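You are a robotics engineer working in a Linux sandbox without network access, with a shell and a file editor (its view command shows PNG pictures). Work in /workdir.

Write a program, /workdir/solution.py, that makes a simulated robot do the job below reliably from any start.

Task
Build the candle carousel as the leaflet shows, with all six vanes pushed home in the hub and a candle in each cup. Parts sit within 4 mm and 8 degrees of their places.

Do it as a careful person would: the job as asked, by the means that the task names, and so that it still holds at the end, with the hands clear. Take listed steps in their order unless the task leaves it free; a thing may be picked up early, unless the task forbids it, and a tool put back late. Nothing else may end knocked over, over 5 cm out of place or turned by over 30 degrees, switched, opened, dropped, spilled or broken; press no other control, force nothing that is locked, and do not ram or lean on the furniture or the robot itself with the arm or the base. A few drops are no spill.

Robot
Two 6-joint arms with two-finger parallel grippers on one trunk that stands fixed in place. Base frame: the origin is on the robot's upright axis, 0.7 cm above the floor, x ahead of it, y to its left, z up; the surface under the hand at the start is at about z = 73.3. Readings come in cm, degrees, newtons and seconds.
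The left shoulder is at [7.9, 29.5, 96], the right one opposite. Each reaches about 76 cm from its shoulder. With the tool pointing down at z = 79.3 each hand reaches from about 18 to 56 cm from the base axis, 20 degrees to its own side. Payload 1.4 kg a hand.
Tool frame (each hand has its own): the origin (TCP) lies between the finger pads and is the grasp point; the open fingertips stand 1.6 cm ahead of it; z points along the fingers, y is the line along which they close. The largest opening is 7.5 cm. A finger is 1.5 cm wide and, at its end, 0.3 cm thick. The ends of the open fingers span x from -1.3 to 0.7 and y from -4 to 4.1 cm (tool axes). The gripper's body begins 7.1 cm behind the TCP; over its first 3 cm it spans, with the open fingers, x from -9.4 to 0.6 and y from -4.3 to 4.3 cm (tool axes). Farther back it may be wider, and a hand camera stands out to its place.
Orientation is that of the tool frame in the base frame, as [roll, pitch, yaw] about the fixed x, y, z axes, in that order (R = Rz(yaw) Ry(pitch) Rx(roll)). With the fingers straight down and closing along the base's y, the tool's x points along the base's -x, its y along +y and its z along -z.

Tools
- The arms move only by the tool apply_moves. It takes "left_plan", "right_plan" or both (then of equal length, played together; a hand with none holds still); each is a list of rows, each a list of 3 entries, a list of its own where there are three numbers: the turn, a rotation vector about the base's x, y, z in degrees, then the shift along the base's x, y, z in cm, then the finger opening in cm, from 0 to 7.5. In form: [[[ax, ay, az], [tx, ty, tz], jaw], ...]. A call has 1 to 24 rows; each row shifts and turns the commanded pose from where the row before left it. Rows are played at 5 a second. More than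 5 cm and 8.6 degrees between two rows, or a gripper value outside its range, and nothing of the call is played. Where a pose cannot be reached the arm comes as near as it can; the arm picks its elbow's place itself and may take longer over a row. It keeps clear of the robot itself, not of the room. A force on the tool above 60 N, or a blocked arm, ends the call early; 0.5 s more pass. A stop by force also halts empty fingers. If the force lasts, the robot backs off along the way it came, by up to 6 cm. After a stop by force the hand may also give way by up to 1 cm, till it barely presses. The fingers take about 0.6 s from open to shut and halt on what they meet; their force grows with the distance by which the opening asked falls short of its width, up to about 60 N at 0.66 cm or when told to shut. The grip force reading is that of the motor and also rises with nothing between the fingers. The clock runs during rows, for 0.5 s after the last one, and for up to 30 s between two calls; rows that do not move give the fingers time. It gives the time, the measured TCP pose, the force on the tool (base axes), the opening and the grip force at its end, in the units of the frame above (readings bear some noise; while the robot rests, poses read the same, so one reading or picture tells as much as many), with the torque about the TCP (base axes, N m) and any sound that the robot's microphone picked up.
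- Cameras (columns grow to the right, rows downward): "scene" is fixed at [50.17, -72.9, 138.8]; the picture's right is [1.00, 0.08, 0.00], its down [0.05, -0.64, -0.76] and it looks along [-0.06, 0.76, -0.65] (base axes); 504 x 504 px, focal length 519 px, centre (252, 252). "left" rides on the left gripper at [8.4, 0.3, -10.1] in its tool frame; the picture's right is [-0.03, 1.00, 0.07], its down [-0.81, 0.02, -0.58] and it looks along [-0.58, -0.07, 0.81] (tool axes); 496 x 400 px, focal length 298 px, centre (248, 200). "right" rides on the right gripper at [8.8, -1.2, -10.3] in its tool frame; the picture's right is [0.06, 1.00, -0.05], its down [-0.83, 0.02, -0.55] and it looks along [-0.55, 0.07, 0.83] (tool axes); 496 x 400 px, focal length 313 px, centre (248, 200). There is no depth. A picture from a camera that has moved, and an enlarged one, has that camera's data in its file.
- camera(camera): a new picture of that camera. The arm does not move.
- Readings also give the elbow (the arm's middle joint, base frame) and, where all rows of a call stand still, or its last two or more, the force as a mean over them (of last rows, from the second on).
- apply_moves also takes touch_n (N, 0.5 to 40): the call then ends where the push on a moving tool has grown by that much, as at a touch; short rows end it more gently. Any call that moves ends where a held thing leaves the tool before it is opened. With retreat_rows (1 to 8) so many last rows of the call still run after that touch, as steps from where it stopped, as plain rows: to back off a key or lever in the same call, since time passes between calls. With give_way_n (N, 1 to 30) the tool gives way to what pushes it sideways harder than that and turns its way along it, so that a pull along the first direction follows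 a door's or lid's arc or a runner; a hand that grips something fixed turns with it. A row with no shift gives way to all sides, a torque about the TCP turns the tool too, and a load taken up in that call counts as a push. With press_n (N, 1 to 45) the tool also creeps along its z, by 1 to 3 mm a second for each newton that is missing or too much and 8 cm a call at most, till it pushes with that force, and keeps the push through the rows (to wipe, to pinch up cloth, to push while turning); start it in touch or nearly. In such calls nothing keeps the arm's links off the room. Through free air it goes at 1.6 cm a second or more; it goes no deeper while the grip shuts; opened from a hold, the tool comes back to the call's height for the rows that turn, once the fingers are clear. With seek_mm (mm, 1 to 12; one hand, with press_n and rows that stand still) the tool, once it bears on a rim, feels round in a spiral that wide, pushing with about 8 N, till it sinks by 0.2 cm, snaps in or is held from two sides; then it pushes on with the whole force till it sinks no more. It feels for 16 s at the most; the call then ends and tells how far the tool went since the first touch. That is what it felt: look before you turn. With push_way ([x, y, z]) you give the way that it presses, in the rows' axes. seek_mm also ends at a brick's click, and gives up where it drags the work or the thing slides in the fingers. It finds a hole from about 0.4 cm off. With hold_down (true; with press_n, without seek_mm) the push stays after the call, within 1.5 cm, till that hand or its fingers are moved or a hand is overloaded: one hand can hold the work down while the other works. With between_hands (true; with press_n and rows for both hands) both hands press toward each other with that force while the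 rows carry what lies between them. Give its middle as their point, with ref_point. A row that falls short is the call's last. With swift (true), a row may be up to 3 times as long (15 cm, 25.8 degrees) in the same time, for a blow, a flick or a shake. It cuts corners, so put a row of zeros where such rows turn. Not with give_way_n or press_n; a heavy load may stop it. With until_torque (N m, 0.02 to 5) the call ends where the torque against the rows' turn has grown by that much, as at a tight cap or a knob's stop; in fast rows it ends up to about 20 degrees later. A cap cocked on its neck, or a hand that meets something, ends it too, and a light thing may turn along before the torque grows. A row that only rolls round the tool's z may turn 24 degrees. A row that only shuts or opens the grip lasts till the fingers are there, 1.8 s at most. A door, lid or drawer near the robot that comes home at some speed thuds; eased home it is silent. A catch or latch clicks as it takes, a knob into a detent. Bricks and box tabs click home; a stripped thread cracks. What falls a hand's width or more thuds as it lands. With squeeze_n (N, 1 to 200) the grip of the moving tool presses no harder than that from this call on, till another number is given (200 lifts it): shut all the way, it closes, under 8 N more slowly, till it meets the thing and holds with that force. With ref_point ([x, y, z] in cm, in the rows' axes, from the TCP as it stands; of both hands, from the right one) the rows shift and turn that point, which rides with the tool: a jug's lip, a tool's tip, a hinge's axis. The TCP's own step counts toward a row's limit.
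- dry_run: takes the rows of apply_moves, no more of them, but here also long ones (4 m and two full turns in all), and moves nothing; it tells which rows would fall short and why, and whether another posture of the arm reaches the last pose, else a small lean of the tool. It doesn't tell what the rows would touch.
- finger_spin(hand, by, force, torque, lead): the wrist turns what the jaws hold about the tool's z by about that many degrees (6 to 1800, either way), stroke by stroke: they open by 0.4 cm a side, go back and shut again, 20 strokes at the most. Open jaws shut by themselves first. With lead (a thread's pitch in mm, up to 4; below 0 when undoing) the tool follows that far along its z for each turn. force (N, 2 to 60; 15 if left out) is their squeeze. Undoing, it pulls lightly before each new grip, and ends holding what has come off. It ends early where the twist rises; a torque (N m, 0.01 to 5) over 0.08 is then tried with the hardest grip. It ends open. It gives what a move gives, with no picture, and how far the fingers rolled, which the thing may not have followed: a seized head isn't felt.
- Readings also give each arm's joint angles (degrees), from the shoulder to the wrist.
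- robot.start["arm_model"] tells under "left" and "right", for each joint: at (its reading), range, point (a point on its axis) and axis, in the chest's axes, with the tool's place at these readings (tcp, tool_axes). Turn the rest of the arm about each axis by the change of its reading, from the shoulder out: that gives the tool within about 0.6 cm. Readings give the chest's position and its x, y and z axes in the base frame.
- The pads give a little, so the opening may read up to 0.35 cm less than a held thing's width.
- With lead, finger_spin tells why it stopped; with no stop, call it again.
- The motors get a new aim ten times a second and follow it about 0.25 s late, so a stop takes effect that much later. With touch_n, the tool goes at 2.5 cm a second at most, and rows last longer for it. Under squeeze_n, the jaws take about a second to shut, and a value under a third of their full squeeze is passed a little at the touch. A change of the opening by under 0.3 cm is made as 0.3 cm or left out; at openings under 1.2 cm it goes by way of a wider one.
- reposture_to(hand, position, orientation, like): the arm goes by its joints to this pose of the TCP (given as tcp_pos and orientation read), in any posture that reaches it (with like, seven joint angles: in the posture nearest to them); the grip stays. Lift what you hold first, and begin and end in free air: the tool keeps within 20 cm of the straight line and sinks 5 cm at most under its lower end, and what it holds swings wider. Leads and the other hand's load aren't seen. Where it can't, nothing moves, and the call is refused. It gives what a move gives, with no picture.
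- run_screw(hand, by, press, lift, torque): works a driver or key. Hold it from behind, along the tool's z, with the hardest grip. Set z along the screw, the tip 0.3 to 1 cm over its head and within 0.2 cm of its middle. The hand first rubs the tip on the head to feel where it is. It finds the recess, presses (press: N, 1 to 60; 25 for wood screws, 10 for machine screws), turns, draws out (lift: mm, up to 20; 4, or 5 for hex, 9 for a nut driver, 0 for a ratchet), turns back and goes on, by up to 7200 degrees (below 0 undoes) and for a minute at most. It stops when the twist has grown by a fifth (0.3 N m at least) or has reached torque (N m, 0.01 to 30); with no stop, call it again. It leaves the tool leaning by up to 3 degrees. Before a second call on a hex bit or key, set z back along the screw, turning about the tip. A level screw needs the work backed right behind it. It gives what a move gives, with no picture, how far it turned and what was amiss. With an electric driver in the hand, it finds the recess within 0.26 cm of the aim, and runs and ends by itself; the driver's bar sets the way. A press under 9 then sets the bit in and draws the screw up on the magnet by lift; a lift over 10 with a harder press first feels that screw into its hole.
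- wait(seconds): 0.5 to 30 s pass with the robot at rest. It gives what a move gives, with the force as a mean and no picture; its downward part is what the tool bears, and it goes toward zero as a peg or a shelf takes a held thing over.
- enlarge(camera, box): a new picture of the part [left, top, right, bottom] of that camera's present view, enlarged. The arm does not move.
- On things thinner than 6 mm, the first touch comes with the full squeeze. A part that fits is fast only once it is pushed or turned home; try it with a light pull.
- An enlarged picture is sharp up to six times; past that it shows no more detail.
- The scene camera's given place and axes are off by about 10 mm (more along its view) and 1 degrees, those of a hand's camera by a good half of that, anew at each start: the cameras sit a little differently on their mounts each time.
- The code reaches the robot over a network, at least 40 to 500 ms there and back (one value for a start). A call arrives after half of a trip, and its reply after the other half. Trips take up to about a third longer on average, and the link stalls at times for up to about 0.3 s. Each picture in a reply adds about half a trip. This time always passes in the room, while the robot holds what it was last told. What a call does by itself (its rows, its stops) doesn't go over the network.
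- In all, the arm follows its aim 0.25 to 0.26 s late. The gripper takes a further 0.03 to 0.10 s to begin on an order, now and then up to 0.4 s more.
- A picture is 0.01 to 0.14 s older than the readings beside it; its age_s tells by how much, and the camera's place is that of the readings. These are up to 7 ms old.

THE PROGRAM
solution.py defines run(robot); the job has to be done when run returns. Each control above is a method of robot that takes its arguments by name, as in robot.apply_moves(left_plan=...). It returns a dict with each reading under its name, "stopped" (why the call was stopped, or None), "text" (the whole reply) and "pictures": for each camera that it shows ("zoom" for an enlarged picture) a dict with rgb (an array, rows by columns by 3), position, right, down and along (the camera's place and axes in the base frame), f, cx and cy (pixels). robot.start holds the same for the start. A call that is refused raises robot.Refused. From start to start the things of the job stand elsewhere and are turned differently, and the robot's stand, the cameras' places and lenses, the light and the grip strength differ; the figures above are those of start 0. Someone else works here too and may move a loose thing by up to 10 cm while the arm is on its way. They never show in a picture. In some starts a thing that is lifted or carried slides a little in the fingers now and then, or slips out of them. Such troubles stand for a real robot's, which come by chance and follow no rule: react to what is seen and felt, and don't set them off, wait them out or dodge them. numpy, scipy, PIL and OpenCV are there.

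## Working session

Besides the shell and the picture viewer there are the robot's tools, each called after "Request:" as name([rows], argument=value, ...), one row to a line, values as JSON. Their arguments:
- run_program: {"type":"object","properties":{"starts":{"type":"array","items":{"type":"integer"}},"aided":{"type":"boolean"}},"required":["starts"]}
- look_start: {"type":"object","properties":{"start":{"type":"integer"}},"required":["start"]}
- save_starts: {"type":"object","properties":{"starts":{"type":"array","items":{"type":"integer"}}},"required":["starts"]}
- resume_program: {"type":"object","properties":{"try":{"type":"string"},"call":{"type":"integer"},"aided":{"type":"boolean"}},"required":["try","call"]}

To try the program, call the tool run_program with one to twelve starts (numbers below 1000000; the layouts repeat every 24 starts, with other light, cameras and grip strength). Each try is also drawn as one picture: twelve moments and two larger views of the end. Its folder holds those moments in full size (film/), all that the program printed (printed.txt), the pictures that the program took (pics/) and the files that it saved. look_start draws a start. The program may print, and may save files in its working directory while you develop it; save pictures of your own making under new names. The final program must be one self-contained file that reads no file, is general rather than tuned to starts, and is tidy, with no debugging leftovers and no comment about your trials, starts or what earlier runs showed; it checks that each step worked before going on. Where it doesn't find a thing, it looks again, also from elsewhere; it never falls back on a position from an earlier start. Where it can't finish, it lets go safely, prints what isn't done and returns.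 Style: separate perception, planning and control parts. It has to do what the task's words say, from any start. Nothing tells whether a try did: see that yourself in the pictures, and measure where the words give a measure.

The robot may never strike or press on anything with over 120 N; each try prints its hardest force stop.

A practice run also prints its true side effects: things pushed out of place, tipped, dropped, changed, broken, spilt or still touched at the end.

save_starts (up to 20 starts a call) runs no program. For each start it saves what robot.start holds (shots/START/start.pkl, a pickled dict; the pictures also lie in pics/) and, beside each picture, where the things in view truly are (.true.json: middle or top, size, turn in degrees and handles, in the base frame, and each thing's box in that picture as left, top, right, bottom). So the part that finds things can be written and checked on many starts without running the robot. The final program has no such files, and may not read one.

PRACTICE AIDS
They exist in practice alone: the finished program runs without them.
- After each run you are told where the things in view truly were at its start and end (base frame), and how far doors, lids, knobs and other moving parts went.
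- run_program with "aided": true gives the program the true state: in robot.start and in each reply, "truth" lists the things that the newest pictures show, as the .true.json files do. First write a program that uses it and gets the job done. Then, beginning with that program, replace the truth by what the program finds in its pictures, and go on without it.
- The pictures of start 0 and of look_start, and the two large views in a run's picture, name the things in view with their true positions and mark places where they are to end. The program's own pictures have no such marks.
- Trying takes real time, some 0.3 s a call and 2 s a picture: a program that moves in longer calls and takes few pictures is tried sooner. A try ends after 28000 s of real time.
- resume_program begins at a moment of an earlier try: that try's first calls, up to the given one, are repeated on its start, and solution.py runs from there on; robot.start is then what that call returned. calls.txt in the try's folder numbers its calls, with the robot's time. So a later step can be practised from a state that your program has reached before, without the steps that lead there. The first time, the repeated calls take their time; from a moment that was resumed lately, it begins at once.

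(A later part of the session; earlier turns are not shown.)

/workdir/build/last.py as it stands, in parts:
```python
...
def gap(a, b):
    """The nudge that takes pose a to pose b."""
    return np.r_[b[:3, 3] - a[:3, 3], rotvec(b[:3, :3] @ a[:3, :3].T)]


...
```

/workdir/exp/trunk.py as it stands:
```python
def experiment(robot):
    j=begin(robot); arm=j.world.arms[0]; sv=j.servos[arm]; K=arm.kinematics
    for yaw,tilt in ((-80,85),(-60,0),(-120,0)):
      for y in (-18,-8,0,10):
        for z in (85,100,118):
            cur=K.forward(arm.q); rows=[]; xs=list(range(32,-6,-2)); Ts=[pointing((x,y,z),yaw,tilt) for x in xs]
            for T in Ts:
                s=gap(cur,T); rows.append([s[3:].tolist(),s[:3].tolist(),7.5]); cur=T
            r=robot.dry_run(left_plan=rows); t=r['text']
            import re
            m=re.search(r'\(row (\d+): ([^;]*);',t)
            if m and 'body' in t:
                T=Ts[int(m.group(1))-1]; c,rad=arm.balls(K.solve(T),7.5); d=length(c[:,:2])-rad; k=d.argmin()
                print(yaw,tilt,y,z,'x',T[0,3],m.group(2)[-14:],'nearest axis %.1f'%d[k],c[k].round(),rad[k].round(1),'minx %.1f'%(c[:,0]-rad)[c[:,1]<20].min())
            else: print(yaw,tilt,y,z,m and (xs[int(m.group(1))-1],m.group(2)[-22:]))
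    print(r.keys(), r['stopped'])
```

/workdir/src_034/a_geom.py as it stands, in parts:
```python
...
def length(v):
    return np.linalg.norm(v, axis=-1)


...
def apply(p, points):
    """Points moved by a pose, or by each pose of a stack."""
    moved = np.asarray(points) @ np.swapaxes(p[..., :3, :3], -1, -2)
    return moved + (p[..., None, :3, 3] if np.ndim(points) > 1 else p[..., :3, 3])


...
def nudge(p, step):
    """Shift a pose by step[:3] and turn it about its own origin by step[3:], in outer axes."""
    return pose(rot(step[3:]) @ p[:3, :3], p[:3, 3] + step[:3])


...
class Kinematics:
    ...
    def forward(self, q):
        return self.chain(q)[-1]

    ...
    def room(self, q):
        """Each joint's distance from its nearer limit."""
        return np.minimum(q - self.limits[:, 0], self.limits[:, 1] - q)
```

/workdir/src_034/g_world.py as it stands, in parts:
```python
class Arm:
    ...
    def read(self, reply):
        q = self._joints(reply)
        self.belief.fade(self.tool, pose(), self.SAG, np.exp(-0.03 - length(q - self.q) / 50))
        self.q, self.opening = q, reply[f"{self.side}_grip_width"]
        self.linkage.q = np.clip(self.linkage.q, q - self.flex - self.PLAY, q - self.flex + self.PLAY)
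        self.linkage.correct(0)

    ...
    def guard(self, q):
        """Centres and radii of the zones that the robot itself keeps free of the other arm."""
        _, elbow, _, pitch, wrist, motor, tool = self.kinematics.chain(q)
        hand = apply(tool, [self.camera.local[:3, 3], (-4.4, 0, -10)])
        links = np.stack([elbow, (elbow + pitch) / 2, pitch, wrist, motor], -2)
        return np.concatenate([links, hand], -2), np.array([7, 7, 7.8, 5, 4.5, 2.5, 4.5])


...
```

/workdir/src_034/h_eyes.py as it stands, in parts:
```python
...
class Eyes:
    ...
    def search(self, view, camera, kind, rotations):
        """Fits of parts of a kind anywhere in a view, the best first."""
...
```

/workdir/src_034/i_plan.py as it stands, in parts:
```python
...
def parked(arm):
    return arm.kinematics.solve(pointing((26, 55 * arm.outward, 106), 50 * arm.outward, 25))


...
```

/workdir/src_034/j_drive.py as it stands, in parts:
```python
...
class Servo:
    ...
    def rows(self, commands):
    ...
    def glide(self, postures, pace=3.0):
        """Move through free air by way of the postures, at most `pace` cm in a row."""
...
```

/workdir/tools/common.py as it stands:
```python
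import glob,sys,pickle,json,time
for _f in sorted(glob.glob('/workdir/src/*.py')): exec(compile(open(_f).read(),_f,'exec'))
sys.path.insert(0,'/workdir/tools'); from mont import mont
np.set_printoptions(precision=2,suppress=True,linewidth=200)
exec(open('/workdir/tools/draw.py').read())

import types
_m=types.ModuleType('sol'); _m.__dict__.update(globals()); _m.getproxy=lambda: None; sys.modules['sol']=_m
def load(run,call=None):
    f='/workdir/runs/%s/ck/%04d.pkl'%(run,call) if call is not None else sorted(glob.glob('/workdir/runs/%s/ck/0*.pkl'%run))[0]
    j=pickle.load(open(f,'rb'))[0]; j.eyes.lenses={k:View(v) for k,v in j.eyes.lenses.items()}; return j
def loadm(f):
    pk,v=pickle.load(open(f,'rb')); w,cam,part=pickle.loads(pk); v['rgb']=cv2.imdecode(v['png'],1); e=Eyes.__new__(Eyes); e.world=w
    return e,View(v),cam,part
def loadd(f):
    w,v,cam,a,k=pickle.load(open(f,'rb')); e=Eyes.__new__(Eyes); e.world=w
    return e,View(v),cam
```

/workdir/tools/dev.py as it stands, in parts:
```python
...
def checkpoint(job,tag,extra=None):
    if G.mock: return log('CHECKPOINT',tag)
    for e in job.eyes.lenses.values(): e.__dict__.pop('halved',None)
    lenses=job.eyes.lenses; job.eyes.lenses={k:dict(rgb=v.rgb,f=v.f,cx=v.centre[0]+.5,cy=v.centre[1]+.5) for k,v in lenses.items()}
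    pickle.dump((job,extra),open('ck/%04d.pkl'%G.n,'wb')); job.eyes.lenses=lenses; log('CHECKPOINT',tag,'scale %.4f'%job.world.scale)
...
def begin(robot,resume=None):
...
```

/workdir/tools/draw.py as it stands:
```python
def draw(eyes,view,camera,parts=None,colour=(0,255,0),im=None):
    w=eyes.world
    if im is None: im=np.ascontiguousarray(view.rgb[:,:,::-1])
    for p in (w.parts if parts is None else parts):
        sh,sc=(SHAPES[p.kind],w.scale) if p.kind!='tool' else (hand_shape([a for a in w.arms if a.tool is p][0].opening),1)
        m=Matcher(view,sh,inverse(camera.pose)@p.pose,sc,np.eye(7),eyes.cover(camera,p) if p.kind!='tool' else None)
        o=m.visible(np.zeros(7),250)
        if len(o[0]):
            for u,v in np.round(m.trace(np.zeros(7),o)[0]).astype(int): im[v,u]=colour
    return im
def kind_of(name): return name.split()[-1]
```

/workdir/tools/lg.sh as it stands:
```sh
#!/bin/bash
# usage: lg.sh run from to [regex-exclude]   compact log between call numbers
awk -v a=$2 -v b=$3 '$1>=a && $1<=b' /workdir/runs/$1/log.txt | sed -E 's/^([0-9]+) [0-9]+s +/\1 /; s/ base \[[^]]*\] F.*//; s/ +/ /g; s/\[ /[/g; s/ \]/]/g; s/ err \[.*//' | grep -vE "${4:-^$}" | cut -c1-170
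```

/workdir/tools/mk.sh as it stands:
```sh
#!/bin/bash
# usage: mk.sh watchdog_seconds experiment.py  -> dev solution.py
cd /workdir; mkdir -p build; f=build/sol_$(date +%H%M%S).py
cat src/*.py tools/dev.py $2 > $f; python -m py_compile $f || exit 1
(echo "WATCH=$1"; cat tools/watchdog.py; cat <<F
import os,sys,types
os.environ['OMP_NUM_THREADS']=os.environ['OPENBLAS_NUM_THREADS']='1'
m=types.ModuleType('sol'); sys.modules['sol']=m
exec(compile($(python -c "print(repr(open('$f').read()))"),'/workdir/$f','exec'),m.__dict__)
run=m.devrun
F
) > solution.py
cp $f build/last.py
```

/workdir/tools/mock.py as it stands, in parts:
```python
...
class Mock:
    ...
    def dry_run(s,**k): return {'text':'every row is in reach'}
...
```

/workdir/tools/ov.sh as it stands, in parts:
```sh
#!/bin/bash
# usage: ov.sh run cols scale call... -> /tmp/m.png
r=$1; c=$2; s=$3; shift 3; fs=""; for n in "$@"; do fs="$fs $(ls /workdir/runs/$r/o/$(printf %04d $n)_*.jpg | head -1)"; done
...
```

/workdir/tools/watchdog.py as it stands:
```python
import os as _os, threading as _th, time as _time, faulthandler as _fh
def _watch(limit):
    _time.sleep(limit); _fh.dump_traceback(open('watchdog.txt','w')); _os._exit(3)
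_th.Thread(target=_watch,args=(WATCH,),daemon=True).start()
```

```bash
cd /workdir; tools/lg.sh 034_start255 1329 1343 "see|regain" | cut -c1-220;  tools/lg.sh 034_start255 1473 1520 "see|regain" | cut -c1-220; tools/lg.sh 034_start255 1703 1725 "see|regain" | cut -c1-220; grep -c "robot's body" runs/03[2-4]*/log.txt | grep -v ":0"
```

```text
1329 * vane released [0.01 0.02 1.94] [0.01 0.01 -0.02 -0.25 -1.08 1.58]
1329 CHECKPOINT before vane scale 0.9692
1329 PLAN 8.9 right relay (9.4, 0, 0) 6.9s
1329 TAKE right vane [26.84 -9.3 75.29] cost 2.8 tilt 4 yaw -216 [2.3 0. 0.] [0.03 0. 1.49]
1330 TEXT dry right hand would fall short: row 24 (row 24: the arm would meet the robot's body; short by 0.5 cm and 2.0 degrees; no clear posture reaches the last pose fr
1332 glide left 1 [26.58 54.26 106.22] q [52. -2. 88. 68. -1. 2.]
1333 TEXT dry right hand would fall short: row 24 (row 24: the arm would meet the robot's body; short by 0.5 cm and 2.0 degrees; no clear posture reaches the last pose fr
1333 TROUBLE a move can't be made (it would fall short) ['step', 'fit_vane', 'fetch', 'pick_up', '<lambda>', 'close_on', 'go', 'move', '<lambda>', 'glide', 'follow', 'pla
1333 CHECKPOINT stock scale 0.9692
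1335 CHECKPOINT before vane scale 0.9692
1335 PLAN 10.6 right relay (9.4, 0, 0) 9.1s
1335 TAKE right vane [26.84 -9.3 75.29] cost 3.3 tilt 22 yaw -36 [2.3 0. 0.] [0.03 0. 1.49]
1339 glide right 2 [24.08 -7. 80.82] q [56. 20. 120. 40. -21. 91.]
1341 TEXT dry right hand would fall short: row 3, 4, 5 (row 3: the arm would meet the robot's body; short by 0.3 cm and 0.0 degrees; no clear posture reaches the last pos
1341 TROUBLE a move can't be made (it would fall short) ['step', 'fit_vane', 'fetch', 'pick_up', '<lambda>', 'close_on', 'straight', '<lambda>', 'glide', 'follow', 'play'
1341 CHECKPOINT stock scale 0.9694
1343 CHECKPOINT before vane scale 0.9694
1343 PLAN 10.6 right relay (9.4, 0, 0) 6.7s
1343 TAKE right vane [49.1 -22.67 76.47] cost 1.8 tilt 6 yaw 86 [2.3 0. 0.] [-0.06 0. 1.26]
1473 * vane released [0.05 0.02 1.87] [0.01 0.05 0. 0.18 -1.84 0.25]
1473 CHECKPOINT before vane scale 0.9698
1473 PLAN 10.6 right relay (9.4, 0, 0) 5.1s
1473 TAKE right vane [26.61 -9.53 75.27] cost 2.8 tilt 12 yaw -217 [2.3 0. 0.] [0.03 0. 1.49]
1476 TEXT dry right hand would fall short: row 5, 6 (row 5: the arm would meet the robot's body; short by 2.1 cm and 0.0 degrees; no clear posture reaches the last pose f
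1478 glide left 1 [26.61 54.47 106.13] q [52. -1. 88. 68. -0. 2.]
1479 TEXT dry right hand would fall short: row 2, 3 (row 2: the arm would meet the robot's body; short by 1.8 cm and 2.0 degrees; no clear posture reaches the last pose f
1479 TROUBLE a move can't be made (it would fall short) ['step', 'fit_vane', 'fetch', 'pick_up', '<lambda>', 'close_on', 'go', 'move', '<lambda>', 'glide', 'follow', 'pla
1479 CHECKPOINT stock scale 0.9698
1481 CHECKPOINT before vane scale 0.9698
1481 PLAN 12.1 right relay (9.4, 0, 0) 9.0s
1481 TAKE right vane [26.61 -9.53 75.27] cost 4.0 tilt 7 yaw -37 [1.8 0. 0.] [0.03 0. 1.49]
1485 glide right 2 [23.73 -6.82 80.75] q [47. 20. 121. 38. -5. 82.]
1488 glide right 1 [23.41 -7.19 77.31] q [48. 25. 124. 31. -5. 82.]
1489 steer 0 True 0.2->0.2 [0.05 0.04 0.16 0.44 -0.56 0.2]
1490 TEXT dry right hand would fall short: row 2, 3 (row 2: the arm would meet the robot's body; short by 0.3 cm and 0.0 degrees; another posture of the arm reaches the l
1490 TROUBLE a move can't be made (it would fall short) ['step', 'fit_vane', 'fetch', 'pick_up', '<lambda>', 'close_on', 'straight', '<lambda>', 'glide', 'follow', 'play'
1490 CHECKPOINT stock scale 0.9698
1492 glide right 1 [23.38 -6.66 82.25] q [48. 19. 119. 42. -4. 83.]
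1494 CHECKPOINT before vane scale 0.9698
1494 PLAN 12.9 right relay (9.4, 0, 0) 11.0s
1494 TAKE right vane [26.42 -9.48 75.22] cost 2.8 tilt 11 yaw -216 [2.3 0. 0.] [0.03 0. 1.49]
1497 TEXT dry right hand would fall short: row 12, 13, 14 (row 12: the arm would meet the robot's body; short by 0.8 cm and 4.0 degrees; no clear posture reaches the last
1498 TEXT dry right hand would fall short: row 10, 11, 12 (row 10: the arm would meet the robot's body; short by 0.9 cm and 5.0 degrees; no clear posture reaches the last
1498 TROUBLE a move can't be made (it would fall short) ['step', 'fit_vane', 'fetch', 'pick_up', '<lambda>', 'close_on', 'go', 'move', '<lambda>', 'glide', 'follow', 'pla
1498 CHECKPOINT stock scale 0.9698
1504 glide left 1 [19.48 26.2 104.63] q [-8. -43. 118. 75. -13. 30.]
1508 glide right 1 [31.79 -7.26 102.44] q [36. 2. 93. 57. 22. -41.]
1510 * turntable inspected [True, True] [0.07 0.01 0.77] [0. 0. 0. -0. -0. 0.]
1510 * candle inspected [True, True] [0.07 0.04 1.11] [0. 0. 0. 0. 0. 0.]
1510 * candle inspected [True, True] [0.03 0.02 1.6] [0. 0. 0. 0. 0. -0.]
1510 * candle inspected [True, True] [0.05 0.02 2.14] [0. 0. 0. 0. -0. 0.]
1510 * candle inspected [True, True] [0.1 0.04 1.92] [0. 0. 0. -0. -0. -0.]
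1510 * post inspected [True, True] [0.01 0.05 0.53] [0. 0. 0. 0. -0. 0.]
1510 * post inspected [True, True] [0.05 0.01 0.44] [0. 0. 0. -0. 0. 0.]
1510 * bridge inspected [True, True] [0.06 0.08 1.29] [0. 0. 0. 0. 0. -0.]
1510 * hub inspected [True, True] [-0.04 0.13 1.59] [0. 0. 0. 0. 0. 0.]
1510 * vane inspected [True, True] [0.05 0.02 2.29] [0. 0. 0. -0. -0. -0.]
1510 * vane inspected [True, True] [0.06 0.01 2.07] [0. 0. 0. -0. -0. -0.]
1510 * vane inspected [True, True] [0.05 0.02 2.9] [0. 0. 0. 0. 0. 0.]
1510 CHECKPOINT before vane scale 0.9697
1510 PLAN 13.4 right relay (9.4, 0, 0) 11.9s
1510 TAKE right vane [26.41 -9.48 75.23] cost 3.8 tilt 41 yaw -37 [2.75 0. 0.] [0.03 0. 1.49]
1513 TEXT dry right hand would fall short: row 16, 17 (row 16: the arm would meet the robot's body; short by 1.4 cm and 0.0 degrees; no clear posture reaches the last pos
1517 glide left 1 [26.76 54.45 106.13] q [51. -0. 87. 69. -0. 1.]
1518 TEXT dry right hand would fall short: row 12, 13 (row 12: the arm would meet the robot's body; short by 1.7 cm and 4.0 degrees; no clear posture reaches the last pos
1518 TROUBLE a move can't be made (it would fall short) ['step', 'fit_vane', 'fetch', 'pick_up', '<lambda>', 'close_on', 'go', 'move', '<lambda>', 'glide', 'follow', 'pla
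1518 CHECKPOINT stock scale 0.9697
1520 CHECKPOINT before vane scale 0.9697
1520 PLAN 13.9 right relay (9.4, 0, 0) 14.2s
1520 TAKE right vane [41.72 -12.88 75.35] cost 3.3 tilt 10 yaw 49 [2.3 0. 0.] [0.03 0. 1.49]
1703 CHECKPOINT before vane scale 0.9709
1703 PLAN 14.3 right relay (9.4, 0, 0) 11.8s
1703 TAKE right vane [26.31 -9.45 75.22] cost 3.6 tilt 15 yaw -217 [1.8 0. 0.] [0.03 0. 1.49]
1707 glide right 2 [23.81 -7.04 80.93] q [52. 19. 122. 39. 16. -93.]
1709 TEXT dry right hand would fall short: row 4, 5 (row 4: the arm would meet the robot's body; short by 0.7 cm and 0.0 degrees; no clear posture reaches the last pose f
1709 TROUBLE a move can't be made (it would fall short) ['step', 'fit_vane', 'fetch', 'pick_up', '<lambda>', 'close_on', 'straight', '<lambda>', 'glide', 'follow', 'play'
1709 CHECKPOINT stock scale 0.9709
1711 glide right 1 [24.76 -7.64 85.64] q [50. 13. 116. 50. 16. -96.]
1713 CHECKPOINT before vane scale 0.9709
1713 PLAN 14.1 right relay (9.4, 0, 0) 11.1s
1713 TAKE right vane [26.14 -9.31 75.21] cost 4.3 tilt 4 yaw -37 [1.8 0. 0.] [0.03 0. 1.49]
1717 glide right 2 [23.52 -6.84 80.89] q [44. 21. 120. 39. 1. 80.]
1720 glide right 1 [23.43 -6.96 77.6] q [45. 26. 122. 32. 1. 80.]
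1721 steer 0 True 0.5->0.5 [-0.02 -0.19 -0.09 0.16 -0.36 -0.06]
1723 glide right 1 [23.35 -7.13 76.1] q [44. 28. 124. 28. 1. 80.]
1723 steer 0 True 0.5->0.5 [0.03 -0.05 -0.06 -0.06 -0.15 -0.16]
1724 steer 0 True 0.5->0.5 [-0.01 0. -0.08 -0.08 -0.16 -0.09]
1724 * tool grasping [0.02 -0. 0.08 0.08 0.16 0.09]
1725 grip 0 0.92 36.1
runs/032_start21/log.txt:1
runs/033_start18/log.txt:16
runs/033_start2/log.txt:1
runs/033_start23/log.txt:1
runs/034_start255/log.txt:20
runs/034_start256/log.txt:1
runs/034_start258/log.txt:1
```

```bash
cd /workdir; cat > /tmp/b.py <<'E'
exec(open('/workdir/tools/common.py').read())
import re
j=load('034_start255',1329); w=j.world; L,R=w.arms
for tag,q in (('ok',[56,20,120,40,-21,91]),('no',[57,24,123,33,-21,91]),('ok',[48,25,124,31,-5,82]),('no',[48,28,126,28,-5,82]),('ok',[44,28,124,28,1,80]),('ok',[52,19,122,39,16,-93]),('no',[52,24,125,32,16,-93])):
    c,r=R.guard(np.array(q,float)); print(tag,q); print('   ',' '.join(str(x.round(1)) for x in c[1:]))
# all accepted postures
P=[]
for f in glob.glob('/workdir/runs/03[0-4]*/log.txt'):
    for l in open(f):
        m=re.search(r'glide (\w+) \d+ \[.*?\] q \[(.*?)\]',l)
        if m:
            a=L if m[1]=='left' else R; q=np.array(m[2].split(),float); c,r=a.guard(q); P.append((c,q,f.split('/')[3],l.split()[0]))
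C=np.array([p[0] for p in P]); print(C.shape)
for k,name in enumerate('elbow mid pitch wrist motor cam body'.split()):
    d=length(C[:,k,:2]); o=np.argsort(d)[:6]; print(name); 
    for i in o: print('   ',C[i,k].round(1),d[i].round(1),P[i][1],P[i][2:])
E
timeout 200 python /tmp/b.py; grep -B3 "robot's body" runs/034_start256/log.txt runs/034_start258/log.txt runs/033_start2/log.txt runs/033_start23/log.txt | cut -c1-250
```

```text
ok [56, 20, 120, 40, -21, 91]
    [ 17.9 -12.4 113.3] [ 23.6  -4.  105.9] [23.6 -4.  98.5] [27.2  1.4 98.5] [15.1  0.6 88.5] [25.5 -5.3 92.3]
no [57, 24, 123, 33, -21, 91]
    [ 17.9 -11.6 111.5] [ 23.   -3.9 102.8] [23.  -3.9 95.4] [26.5  1.6 95.4] [14.4  0.5 85.5] [24.9 -5.2 89.2]
ok [48, 25, 124, 31, -5, 82]
    [ 20.8 -13.6 111. ] [ 26.7  -7.  102. ] [26.7 -7.  94.6] [31.  -2.2 94.6] [16.1 -1.4 87.7] [27.1 -7.4 88. ]
no [48, 28, 126, 28, -5, 82]
    [ 21.  -13.3 109.6] [26.4 -7.3 99.9] [26.3 -7.5 92.5] [30.6 -2.7 92.3] [15.5 -2.  85.7] [26.5 -8.1 85.9]
ok [44, 28, 124, 28, 1, 80]
    [ 22.4 -14.2 109.9] [ 28.4  -8.3 100.5] [28.4 -8.3 93.1] [33.1 -3.8 93.1] [17.6 -1.9 87.4] [28.4 -8.2 86.5]
ok [52, 19, 122, 39, 16, -93]
    [ 18.7 -13.7 113.3] [ 24.9  -5.8 105.7] [24.9 -5.8 98.3] [28.9 -0.7 98.3] [ 34.1 -10.7  89.2] [23.5 -4.7 91.9]
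no [52, 24, 125, 32, 16, -93]
    [ 19.3 -13.  111.2] [ 24.8  -6.  102.2] [24.7 -6.1 94.8] [28.7 -0.9 94.7] [ 33.8 -11.1  85.7] [23.2 -5.  88.4]
(9200, 7, 3)
elbow
    [ 14.2   4.7 105.4] 15.0 [-72.  69.  60.  52.  41.  73.] ('033_start20', '505')
    [ 14.1   5.2 106.7] 15.0 [-72.  66.  62.  52.  40.  73.] ('033_start20', '501')
    [ 14.    5.4 107.1] 15.0 [-72.  65.  60.  58.  41.  72.] ('033_start20', '513')
    [ 13.7   6.4 109.2] 15.1 [-72.  60.  65.  56.  40.  73.] ('033_start20', '498')
    [ 12.  -10.5 115. ] 15.9 [ 73.  44. 103. -19.  -6. -19.] ('033_start23', '542')
    [ 12.5 -10.  114.3] 16.0 [ 72.  46. 103. -21.  -5. -20.] ('033_start23', '545')
mid
    [ 11.1  -6.2 116.3] 12.7 [ 78.  23.  99.  14. -62.  47.] ('034_start255', '1763')
    [ 12.4  -4.4 117.1] 13.2 [ 76.  27.  88.  27. -58.  50.] ('034_start255', '1401')
    [ 12.1  -5.4 116.8] 13.3 [ 76.  25.  93.  20. -58.  46.] ('034_start255', '1584')
    [ 12.7  -4.9 117.3] 13.6 [ 75.  26.  89.  25. -57.  48.] ('034_start255', '1265')
    [ 12.5   5.8 106.7] 13.8 [-75.  37. 122. -62.  21.  66.] ('030_start13', '958')
    [ 12.3  -6.7 117.4] 14.0 [ 75.  22.  96.  18. -57.  46.] ('034_start255', '1888')
pitch
    [ 13.5   3.9 111.5] 14.0 [-74.   5. 124.   2.  10.  54.] ('033_start23', '1171')
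    [ 12.9   5.8 112.4] 14.2 [-74.   0. 127.   4.  10.  53.] ('033_start23', '1167')
    [14.4 -1.2 96.4] 14.4 [-75.  37. 122. -62.  21.  66.] ('030_start13', '958')
    [13.7  5.  95.7] 14.5 [-73.  31. 138. -74.   8.  65.] ('033_start10', '1150')
    [ 13.6   5.5 112.4] 14.6 [ 78.  23.  99.  14. -62.  47.] ('034_start255', '1763')
    [ 14.8  -0.7 105.2] 14.8 [-74.  22. 119. -28.  16.  56.] ('030_start13', '942')
wrist
    [ 13.8   3.  109.9] 14.1 [-74.  -8. 129.   9.  10.  54.] ('033_start23', '1163')
    [ 14.5   0.4 107.6] 14.5 [-74.   0. 127.   4.  10.  53.] ('033_start23', '1167')
    [ 15.   -1.4 106.7] 15.1 [-74.   5. 124.   2.  10.  54.] ('033_start23', '1171')
    [15.8 -2.1 95.1] 15.9 [-73.  31. 138. -74.   8.  65.] ('033_start10', '1150')
    [ 16.1   0.6 112. ] 16.2 [-71.  -2. 118.  17.   3.  47.] ('032_start11', '890')
    [ 16.9  -1.5 109.8] 16.9 [-71.   4. 117.  12.   4.  45.] ('032_start11', '894')
motor
    [ 14.9  -1.  114.9] 14.9 [-74.  -8. 129.   9.  10.  54.] ('033_start23', '1163')
    [ 15.7  -3.7 112.5] 16.1 [-74.   0. 127.   4.  10.  53.] ('033_start23', '1167')
    [ 16.   -2.6 101.5] 16.2 [-73.  31. 138. -74.   8.  65.] ('033_start10', '1150')
    [ 16.2  -5.5 111.6] 17.1 [-74.   5. 124.   2.  10.  54.] ('033_start23', '1171')
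    [ 17.3  -2.7 101.6] 17.5 [-71.  31. 137. -72.  11.  62.] ('033_start23', '914')
    [17.4 -3.  99.6] 17.6 [-71.  36. 136. -76.   9.  60.] ('034_start258', '1166')
cam
    [15.1  0.6 88.5] 15.1 [ 56.  20. 120.  40. -21.  91.] ('034_start255', '1339')
    [16.1 -1.4 87.7] 16.2 [ 48.  25. 124.  31.  -5.  82.] ('034_start255', '1488')
    [16.2 -1.  88.3] 16.3 [ 48.  24. 124.  31.  -4.  83.] ('034_start255', '1671')
    [16.5 -0.7 93.1] 16.5 [ 48.  18. 119.  43.  -4.  84.] ('034_start255', '1675')
    [16.5 -0.7 92.6] 16.5 [ 48.  19. 119.  42.  -4.  83.] ('034_start255', '1492')
    [16.8 -1.2 91.4] 16.9 [ 47.  20. 121.  38.  -4.  82.] ('034_start255', '1668')
body
    [ 16.2  -1.5 105.7] 16.3 [-74.  -8. 129.   9.  10.  54.] ('033_start23', '1163')
    [ 17.   -4.  103.3] 17.4 [-74.   0. 127.   4.  10.  53.] ('033_start23', '1167')
    [ 17.5  -5.8 102.4] 18.4 [-74.   5. 124.   2.  10.  54.] ('033_start23', '1171')
    [ 18.1  -3.9 107.5] 18.5 [-71.  -2. 118.  17.   3.  47.] ('032_start11', '890')
    [ 16.3   9.1 115.2] 18.6 [-65. -31. 121.  42.   4.  52.] ('034_start251', '835')
    [ 17.6   6.5 112.9] 18.8 [-65. -25. 123.  35.   5.  50.] ('034_start251', '839')
runs/034_start256/log.txt-974 2090s    glide right 1 [ 44.35 -24.97  93.05] q [-3. 41. 64. 80. 13. 38.] err [ 0.03  0.14 -0.38  0.04  0.1  -0.04]
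runs/034_start256/log.txt-975 2091s     see left vane True q0.90 n187 s1 [ 0.09 -0.12 -0.1   0.67  1.61 -0.01]
runs/034_start256/log.txt-976 2092s     see scene base True q0.80 n233 s1 [ 0.04 -0.25  0.08  0.    0.34  1.01]
runs/034_start256/log.txt:980 2104s   TEXT None ["left hand out of reach, approached as far as the arm can: row 3 (row 3: the arm would meet the robot's body; short by 0.4 cm and 2.0 degrees)"]
--
runs/034_start258/log.txt-1152 2506s    glide right 2 [ 43.95 -23.86  87.21] q [-0. 46. 69. 74. 13. 38.] err [-0.08 -0.1   0.16 -0.24  0.16 -0.17]
runs/034_start258/log.txt-1153 2507s     see right vane True q0.94 n123 s1 [-0.02 -0.04  0.03  0.89 -1.73 -1.17]
runs/034_start258/log.txt-1153 2507s  TAKE left vane [ 41.48 -21.74  87.02] cost 0.1 tilt 82 yaw -78 [9.4 0.  0. ] [-0.33  0.    0.56]
runs/034_start258/log.txt:1154 2509s   TEXT dry left hand would fall short: row 21, 22, 23, 24 (row 21: the arm would meet the robot's body; short by 0.4 cm and 3.0 degrees; another posture of the arm reaches the last pose)
--
runs/033_start2/log.txt-1141 2834s    glide right 1 [ 44.11 -24.15  87.2 ] q [ 1. 46. 67. 74. 14. 22.] err [ 0.19 -0.25  0.73 -0.47  0.04  0.1 ]
runs/033_start2/log.txt-1142 2835s     see right vane True q0.93 n109 s2 [-0.01 -0.02 -0.05  1.48 -2.07 -1.55]
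runs/033_start2/log.txt-1142 2835s  TAKE left vane [ 40.76 -22.75  86.62] cost 0.1 tilt 87 yaw -52 [9.4 0.  0. ] [-0.33  0.    0.56]
runs/033_start2/log.txt:1147 2852s   TEXT dry left hand would fall short: row 7 (row 7: the arm would meet the robot's body; short by 0.6 cm and 0.0 degrees; another posture of the arm reaches the last pose)
--
runs/033_start23/log.txt-1274 3552s    glide right 1 [ 26.5  -13.96  79.25] q [ 39.  16. 133.  22. -10.  35.] err [ 0.26 -0.06 -0.44  0.39 -0.5   0.46]
runs/033_start23/log.txt-1275 3553s     see right vane True q0.92 n183 s2 [-0.02  0.05 -0.   -0.02 -0.17  0.2 ]
runs/033_start23/log.txt-1275 3553s    steer 0 True 0.5->0.5 [ 0.11  0.14  0.16 -0.2  -0.35 -0.25]
runs/033_start23/log.txt:1276 3554s   TEXT dry right hand would fall short: row 3 (row 3: the arm would meet the robot's body; short by 0.3 cm and 0.0 degrees; another posture of the arm reaches the last pose)
```

```bash
cd /workdir; ls exp; cat > exp/body.py <<'E'
def experiment(robot):
    import re
    j=begin(robot); w=j.world; L,R=w.arms; rng=np.random.default_rng(1); out=[]
    for a in w.arms:
        s=j.servos[a]; s.glide([np.r_[a.q[0],parked(a)[1:]]]); s.glide([parked(a)])
    for a in w.arms:
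        s=j.servos[a]; o=-a.outward
        for q0 in ([20*o,25,100,45,0,0],[30*o,35,115,-20,0,0]):
            s.glide([np.array([0,5,95,55,0,0.])]); q0=np.array([q0[0],5,95,q0[3],0,0.]); s.glide([q0])
            n=0
            for _ in range(200000):
                q=np.array([o*rng.uniform(35,85),rng.uniform(-20,70),rng.uniform(60,145),rng.uniform(-80,80),rng.uniform(-70,70),rng.uniform(-150,150)])
                if a.room(q)<5: continue
                c,r=a.guard(q); T=a.kinematics.forward(q)
                if (length(c[:,:2])-r).min()>14 or T[2,3]<74 or c[:,2].min()<76 or T[2,2]>0.3: continue
                if rng.random()<0.8 and c[5:,2].min()>92: continue
                path=np.linspace(a.q,q,25)[1:]; sent=s.sent; rows=[]
                for p in path:
                    st=gap(sent,a.kinematics.forward(p)); sent=nudge(sent,st); rows.append([st[3:].tolist(),st[:3].tolist(),3.0])
                try: t=j.eyes.robot.dry_run(**{a.side+'_plan':rows})['text']
                except robot.Refused as e: t='REFUSED %s'%e
                out.append((a.side,path,t)); n+=1
                if n>=130: break
            s.glide([np.array([0,5,95,55,0,0.])])
        s.glide([parked(a)])
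    pickle.dump(out,open('body.pkl','wb')); checkpoint(j,'end')
E
tools/mk.sh 1500 exp/body.py
```

```text
m1.py
survey.py
trunk.py
whole.py
```

Request:
run_program(starts=[255])

```text
start 255: the program ran to its end; ended at 210 s after 558 calls; force stops 0; side effects: none; picture: runs/035_start255/film.png
truly, at the start (base frame, cm): carousel turntable middle [50.0, 27.8, 83.9], turned 172.0 degrees; carousel post middle [54.3, 43.5, 82.9], turned 83.0 degrees; carousel post middle [54.1, 37.9, 82.9], turned -88.0 degrees; carousel bridge middle [30.5, 6.4, 75.4], turned -83.0 degrees; vane hub middle [38.6, 33.3, 77.1], turned -152.0 degrees; carousel vane middle [28.3, -9.1, 75.3], turned -34.0 degrees; carousel vane middle [43.3, -12.3, 75.4], turned 51.0 degrees; carousel vane middle [51.6, -9.4, 76.6], turned 95.0 degrees; carousel vane middle [34.1, -21.2, 76.6], turned 88.0 degrees; carousel vane middle [41.7, -28.5, 75.3], turned -79.0 degrees; carousel vane middle [50.9, -21.8, 76.6], turned -92.0 degrees; carousel candle middle [60.9, 50.6, 76.5], turned 92.0 degrees; carousel candle middle [29.7, 48.9, 76.5], turned 156.0 degrees; carousel candle middle [56.6, 41.1, 77.4], turned -104.0 degrees; carousel candle middle [32.3, 45.9, 77.4], turned 6.0 degrees; carousel project board middle [43.7, 9.8, 75.2], turned -92.0 degrees
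truly, at the end (base frame, cm): carousel turntable middle [50.0, 27.8, 83.9], turned 172.0 degrees; carousel post middle [54.3, 43.5, 82.9], turned 83.0 degrees; carousel post middle [54.1, 37.9, 82.9], turned -88.0 degrees; carousel bridge middle [30.5, 6.4, 75.4], turned -83.0 degrees; vane hub middle [38.6, 33.3, 77.1], turned -152.0 degrees; carousel vane middle [28.3, -9.1, 75.3], turned -34.0 degrees; carousel vane middle [43.3, -12.3, 75.4], turned 51.0 degrees; carousel vane middle [51.6, -9.4, 76.6], turned 95.0 degrees; carousel vane middle [34.1, -21.2, 76.6], turned 88.0 degrees; carousel vane middle [41.7, -28.5, 75.3], turned -79.0 degrees; carousel vane middle [50.9, -21.8, 76.6], turned -92.0 degrees; carousel candle middle [60.9, 50.6, 76.5], turned 92.0 degrees; carousel candle middle [29.7, 48.9, 76.5], turned 156.0 degrees; carousel candle middle [56.6, 41.1, 77.4], turned -104.0 degrees; carousel candle middle [32.3, 45.9, 77.4], turned 6.0 degrees
```

```bash
cd /workdir; cat > /tmp/b2.py <<'E'
exec(open('/workdir/tools/common.py').read())
import re
j=load('035_start255'); w=j.world; A=dict(left=w.arms[0],right=w.arms[1])
out=pickle.load(open('runs/035_start255/body.pkl','rb'))
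ok=[];no=[];cnt={}
for side,path,t in out:
    m=re.search(r"\(row (\d+): ([^;]*);",t); why=m[2] if m else t[:30]; cnt[why]=cnt.get(why,0)+1
    k=int(m[1])-1 if m else 24
    if 'REFUSED' in t: continue
    ok+=[(side,q) for q in path[max(0,k-6):max(k-1,0) if m else 24]]
    if m and 'body' in why: no.append((side,path[k]))
print(cnt,len(ok),len(no))
def pts(side,q):
    a=A[side]; c,r=a.guard(q); T=a.kinematics.forward(q)
    return np.vstack([c,apply(T,[(-8,0,-9),(0,0,0),(0,0,-6)])])
O=np.array([pts(*x) for x in ok]); N=np.array([pts(*x) for x in no])
pickle.dump((O,N,ok,no),open('/tmp/on.pkl','wb'))
names='elbow mid pitch wrist motor cam body bodyend tcp palm'.split()
S=7; ims=[]
for k in range(8):
    im=np.full((60*S,40*S,3),255,np.uint8)
    for z in range(70,130,10): cv2.line(im,(0,(130-z)*S),(40*S,(130-z)*S),(220,220,220)); cv2.putText(im,str(z),(0,(130-z)*S),0,.4,(0,0,0))
    for x in range(0,40,5): cv2.line(im,(x*S,0),(x*S,60*S),(220,220,220))
    for P,c in((O,(0,160,0)),(N,(0,0,255))):
        for p in P[:,k]: cv2.circle(im,(int(length(p[:2])*S),int((130-p[2])*S)),1,c,-1)
    cv2.putText(im,names[k],(5,15),0,.6,(0,0,0)); ims.append(im)
cv2.imwrite('/tmp/m.png',np.vstack([np.hstack(ims[:4]),np.hstack(ims[4:])]))
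E
timeout 200 python /tmp/b2.py
```

```text
{"the arm would meet the robot's body": 281, 'every row is in reach': 222, 'the arm would meet the other arm': 17} 2822 281
```

View /tmp/m.png

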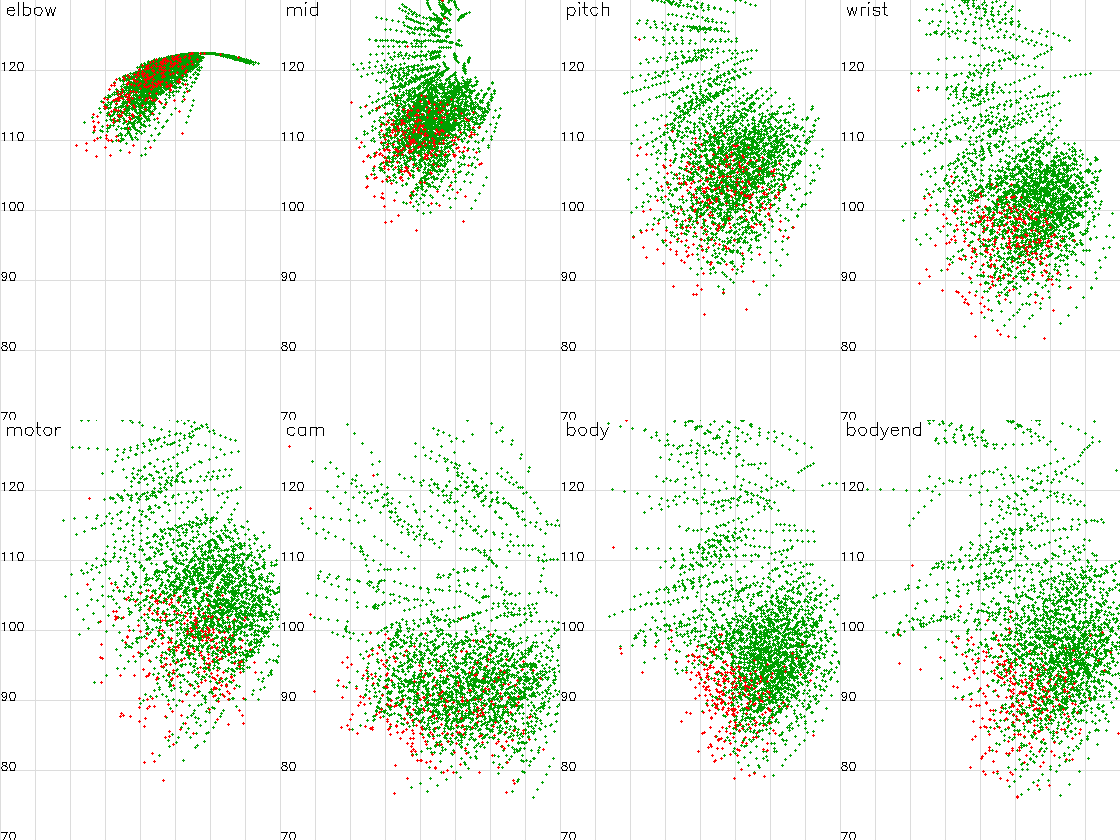

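```bash
cd /workdir; cat > /tmp/b3.py <<'E'
exec(open('/workdir/tools/common.py').read())
from scipy.optimize import least_squares
j=load('035_start255'); w=j.world; A=dict(left=w.arms[0],right=w.arms[1])
O,N,ok,no=pickle.load(open('/tmp/on.pkl','rb'))
TO=np.array([A[s].kinematics.forward(q) for s,q in ok]); TN=np.array([A[s].kinematics.forward(q) for s,q in no])
def d(x,T):
    p=apply(T,[x[:3]])[:,0]; v=p-(x[3],0,x[4]); v[:,1]=np.maximum(abs(v[:,1])-abs(x[6]),0); v[:,2]=np.maximum(v[:,2],0)
    return length(v)-x[5]
def res(x): return np.r_[d(x,TN)+0.4,2*np.minimum(d(x,TO),0)]
for x0 in ([-2,0,-6,0,80,22,1],[0,0,0,0,70,22,1],[-4,0,-10,5,85,15,5]):
    r=least_squares(res,x0,loss='cauchy',f_scale=0.7); x=r.x; print(x,r.cost,np.percentile(d(x,TN),[5,25,50,75,85,95]),np.percentile(d(x,TO),[0,0.5,2,5]))
S=7; ims=[]
for k in range(4):
    im=np.full((60*S,40*S,3),255,np.uint8)
    for z in range(70,130,10): cv2.line(im,(0,(130-z)*S),(40*S,(130-z)*S),(220,220,220)); cv2.putText(im,str(z),(0,(130-z)*S),0,.4,(0,0,0))
    for xx in range(0,40,5): cv2.line(im,(xx*S,0),(xx*S,60*S),(220,220,220))
    for T,c in((TO,(0,160,0)),(TN,(0,0,255))):
        for p in apply(T,[[(0,0,0),(0,0,-6),x[:3],x[:3]][k]])[:,0]: cv2.circle(im,(int((length(p[:2]) if k<3 else p[0])*S),int((130-p[2])*S)),1,c,-1)
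    ims.append(im)
cv2.imwrite('/tmp/m.png',np.hstack(ims))
bad=d(x,TN)>1.5
for i in np.flatnonzero(bad)[:30]: print(no[i][1].round(),d(x,TN)[i].round(1),' '.join(str(c.round(0)) for c in N[i,[0,1,2,5]]))
E
timeout 200 python /tmp/b3.py
```

```text
[-3.45 -0.1  -6.84 12.25 83.61 11.17 35.46] 117.01395391777426 [-2.09 -1.    0.09  1.81  3.31  6.07] [-1.53  0.14  1.57  2.47]
[-3.45 -0.1  -6.84 12.25 83.61 11.17 32.28] 117.01395405111846 [-2.09 -1.    0.09  1.81  3.31  6.07] [-1.53  0.14  1.57  2.47]
[-3.45 -0.1  -6.84 12.25 83.61 11.17 35.5 ] 117.01395394284313 [-2.09 -1.    0.09  1.81  3.31  6.07] [-1.53  0.14  1.57  2.47]
[-62.  17. 129.  24.  38. -42.] 2.9 [ 11.  21. 121.] [ 15.  13. 113.] [ 19.   5. 104.] [15. 10. 85.]
[-68.  39. 108. -21.  33. -62.] 6.0 [ 13.  13. 116.] [ 16.   4. 108.] [20. -4. 99.] [ 19. -17.  82.]
[-56.  35.  93.  75. -12. -55.] 2.1 [ 16.  16. 118.] [ 22.   6. 113.] [ 29.  -3. 107.] [ 13.   1. 100.]
[-58.  33. 127. -38.  -6. -43.] 5.4 [ 15.  16. 118.] [ 18.  10. 108.] [22.  4. 97.] [18. -5. 82.]
[-80.  -1. 100.  66. -33. -78.] 15.8 [  6.  29. 122.] [  8.  16. 123.] [ 11.   4. 124.] [ -3.   3. 117.]
[-75.  64.  89.  -1.  63.  55.] 3.6 [ 13.   5. 108.] [15. -3. 98.] [ 17. -11.  89.] [26. -3. 85.]
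[-51.  44. 127. -43. -27. -46.] 5.4 [ 19.  14. 115.] [ 22.  10. 103.] [25.  7. 92.] [18. -1. 79.]
[-82. -12.  90.  -5. -33. -43.] 42.7 [  6.  34. 122.] [  7.  22. 127.] [  9.  11. 133.] [ -0.  -1. 126.]
[-55.  38. 122. -46. -63. -69.] 1.9 [ 17.  15. 117.] [ 21.   9. 106.] [25.  4. 96.] [15. -1. 91.]
[-56.  42.  86.  58. -40. -41.] 1.9 [ 17.  14. 116.] [ 23.   4. 111.] [ 30.  -5. 106.] [15. -2. 99.]
[-77.  54.  70. -16.  -8. -51.] 3.1 [ 11.   7. 111.] [ 14.  -4. 107.] [ 17. -16. 102.] [  9. -27.  90.]
[-59.  13. 117.  44.  -6. -39.] 2.0 [ 10.  23. 122.] [ 16.  13. 116.] [ 22.   4. 111.] [10.  7. 96.]
[-63.  60. 117. -62.  16.  98.] 7.2 [ 17.   8. 109.] [19.  5. 97.] [21.  1. 85.] [38. -2. 83.]
[-71.  46.  89. -26.   0. -32.] 5.5 [ 13.  10. 114.] [ 16.  -0. 108.] [ 20. -10. 101.] [ 17. -21.  86.]
[-44.  23. 116.  62.  -9. -31.] 1.8 [ 15.  21. 120.] [ 22.  14. 113.] [ 30.   7. 106.] [14. 13. 98.]
[-67.  40. 133. -25.  61.  11.] 3.6 [ 13.  13. 116.] [ 15.   8. 104.] [17.  4. 93.] [21. 13. 80.]
[-56.  47. 119. -37. -25. -90.] 4.0 [ 18.  12. 114.] [ 21.   7. 103.] [25.  3. 91.] [ 16. -10.  86.]
[-72.  61.  99. -75.  37. -12.] 5.5 [ 14.   6. 109.] [16. -1. 98.] [18. -7. 88.] [ 25. -21.  77.]
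[-68.  27. 116. -16.   3. -26.] 3.0 [ 11.  17. 119.] [ 15.   8. 111.] [ 19.  -1. 103.] [16. -7. 85.]
[-69.  30. 129. -34.  50. -58.] 4.9 [ 11.  16. 119.] [ 14.   9. 109.] [16.  2. 98.] [19. -9. 81.]
[-70.  46. 113.  -5.  52.  56.] 3.9 [ 13.  10. 114.] [ 16.   3. 104.] [18. -3. 93.] [28.  5. 88.]
[-78.  17. 143. -70.   5. -14.] 4.4 [  8.  20. 121.] [ 10.  14. 111.] [ 11.   7. 100.] [12. -7. 88.]
[-45.  22. 138. -12. -14. -53.] 4.8 [ 14.  22. 121.] [ 19.  17. 110.] [ 24.  12. 100.] [16.  5. 85.]
[-59.  46.  87.  29. -48. -62.] 1.7 [ 17.  12. 114.] [ 23.   3. 108.] [ 28.  -7. 102.] [15. -9. 96.]
[-51.  33. 122.  23.   7. -20.] 3.3 [ 16.  17. 118.] [ 21.  11. 108.] [26.  5. 99.] [17. 12. 84.]
[-78.  62.  74. -10.  62. -62.] 3.0 [ 11.   5. 108.] [ 13.  -5. 102.] [ 16. -16.  95.] [ 19. -27.  78.]
[-64.  34. 106.  -4.  -3. -27.] 4.0 [ 13.  15. 118.] [ 18.   6. 111.] [ 22.  -4. 103.] [18. -7. 85.]
[-72.  47.  79.  14.  31. -32.] 5.7 [ 13.  10. 114.] [ 16.  -1. 109.] [ 20. -13. 105.] [ 19. -15.  85.]
[-81.  33. 117. -58.  27. -23.] 4.8 [  9.  14. 118.] [ 10.   5. 109.] [ 11.  -3. 100.] [ 13. -18.  87.]
[-53.  43.  92.  41. -47.   3.] 2.7 [ 18.  14. 115.] [ 25.   5. 109.] [ 31.  -3. 102.] [21.  4. 88.]
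```

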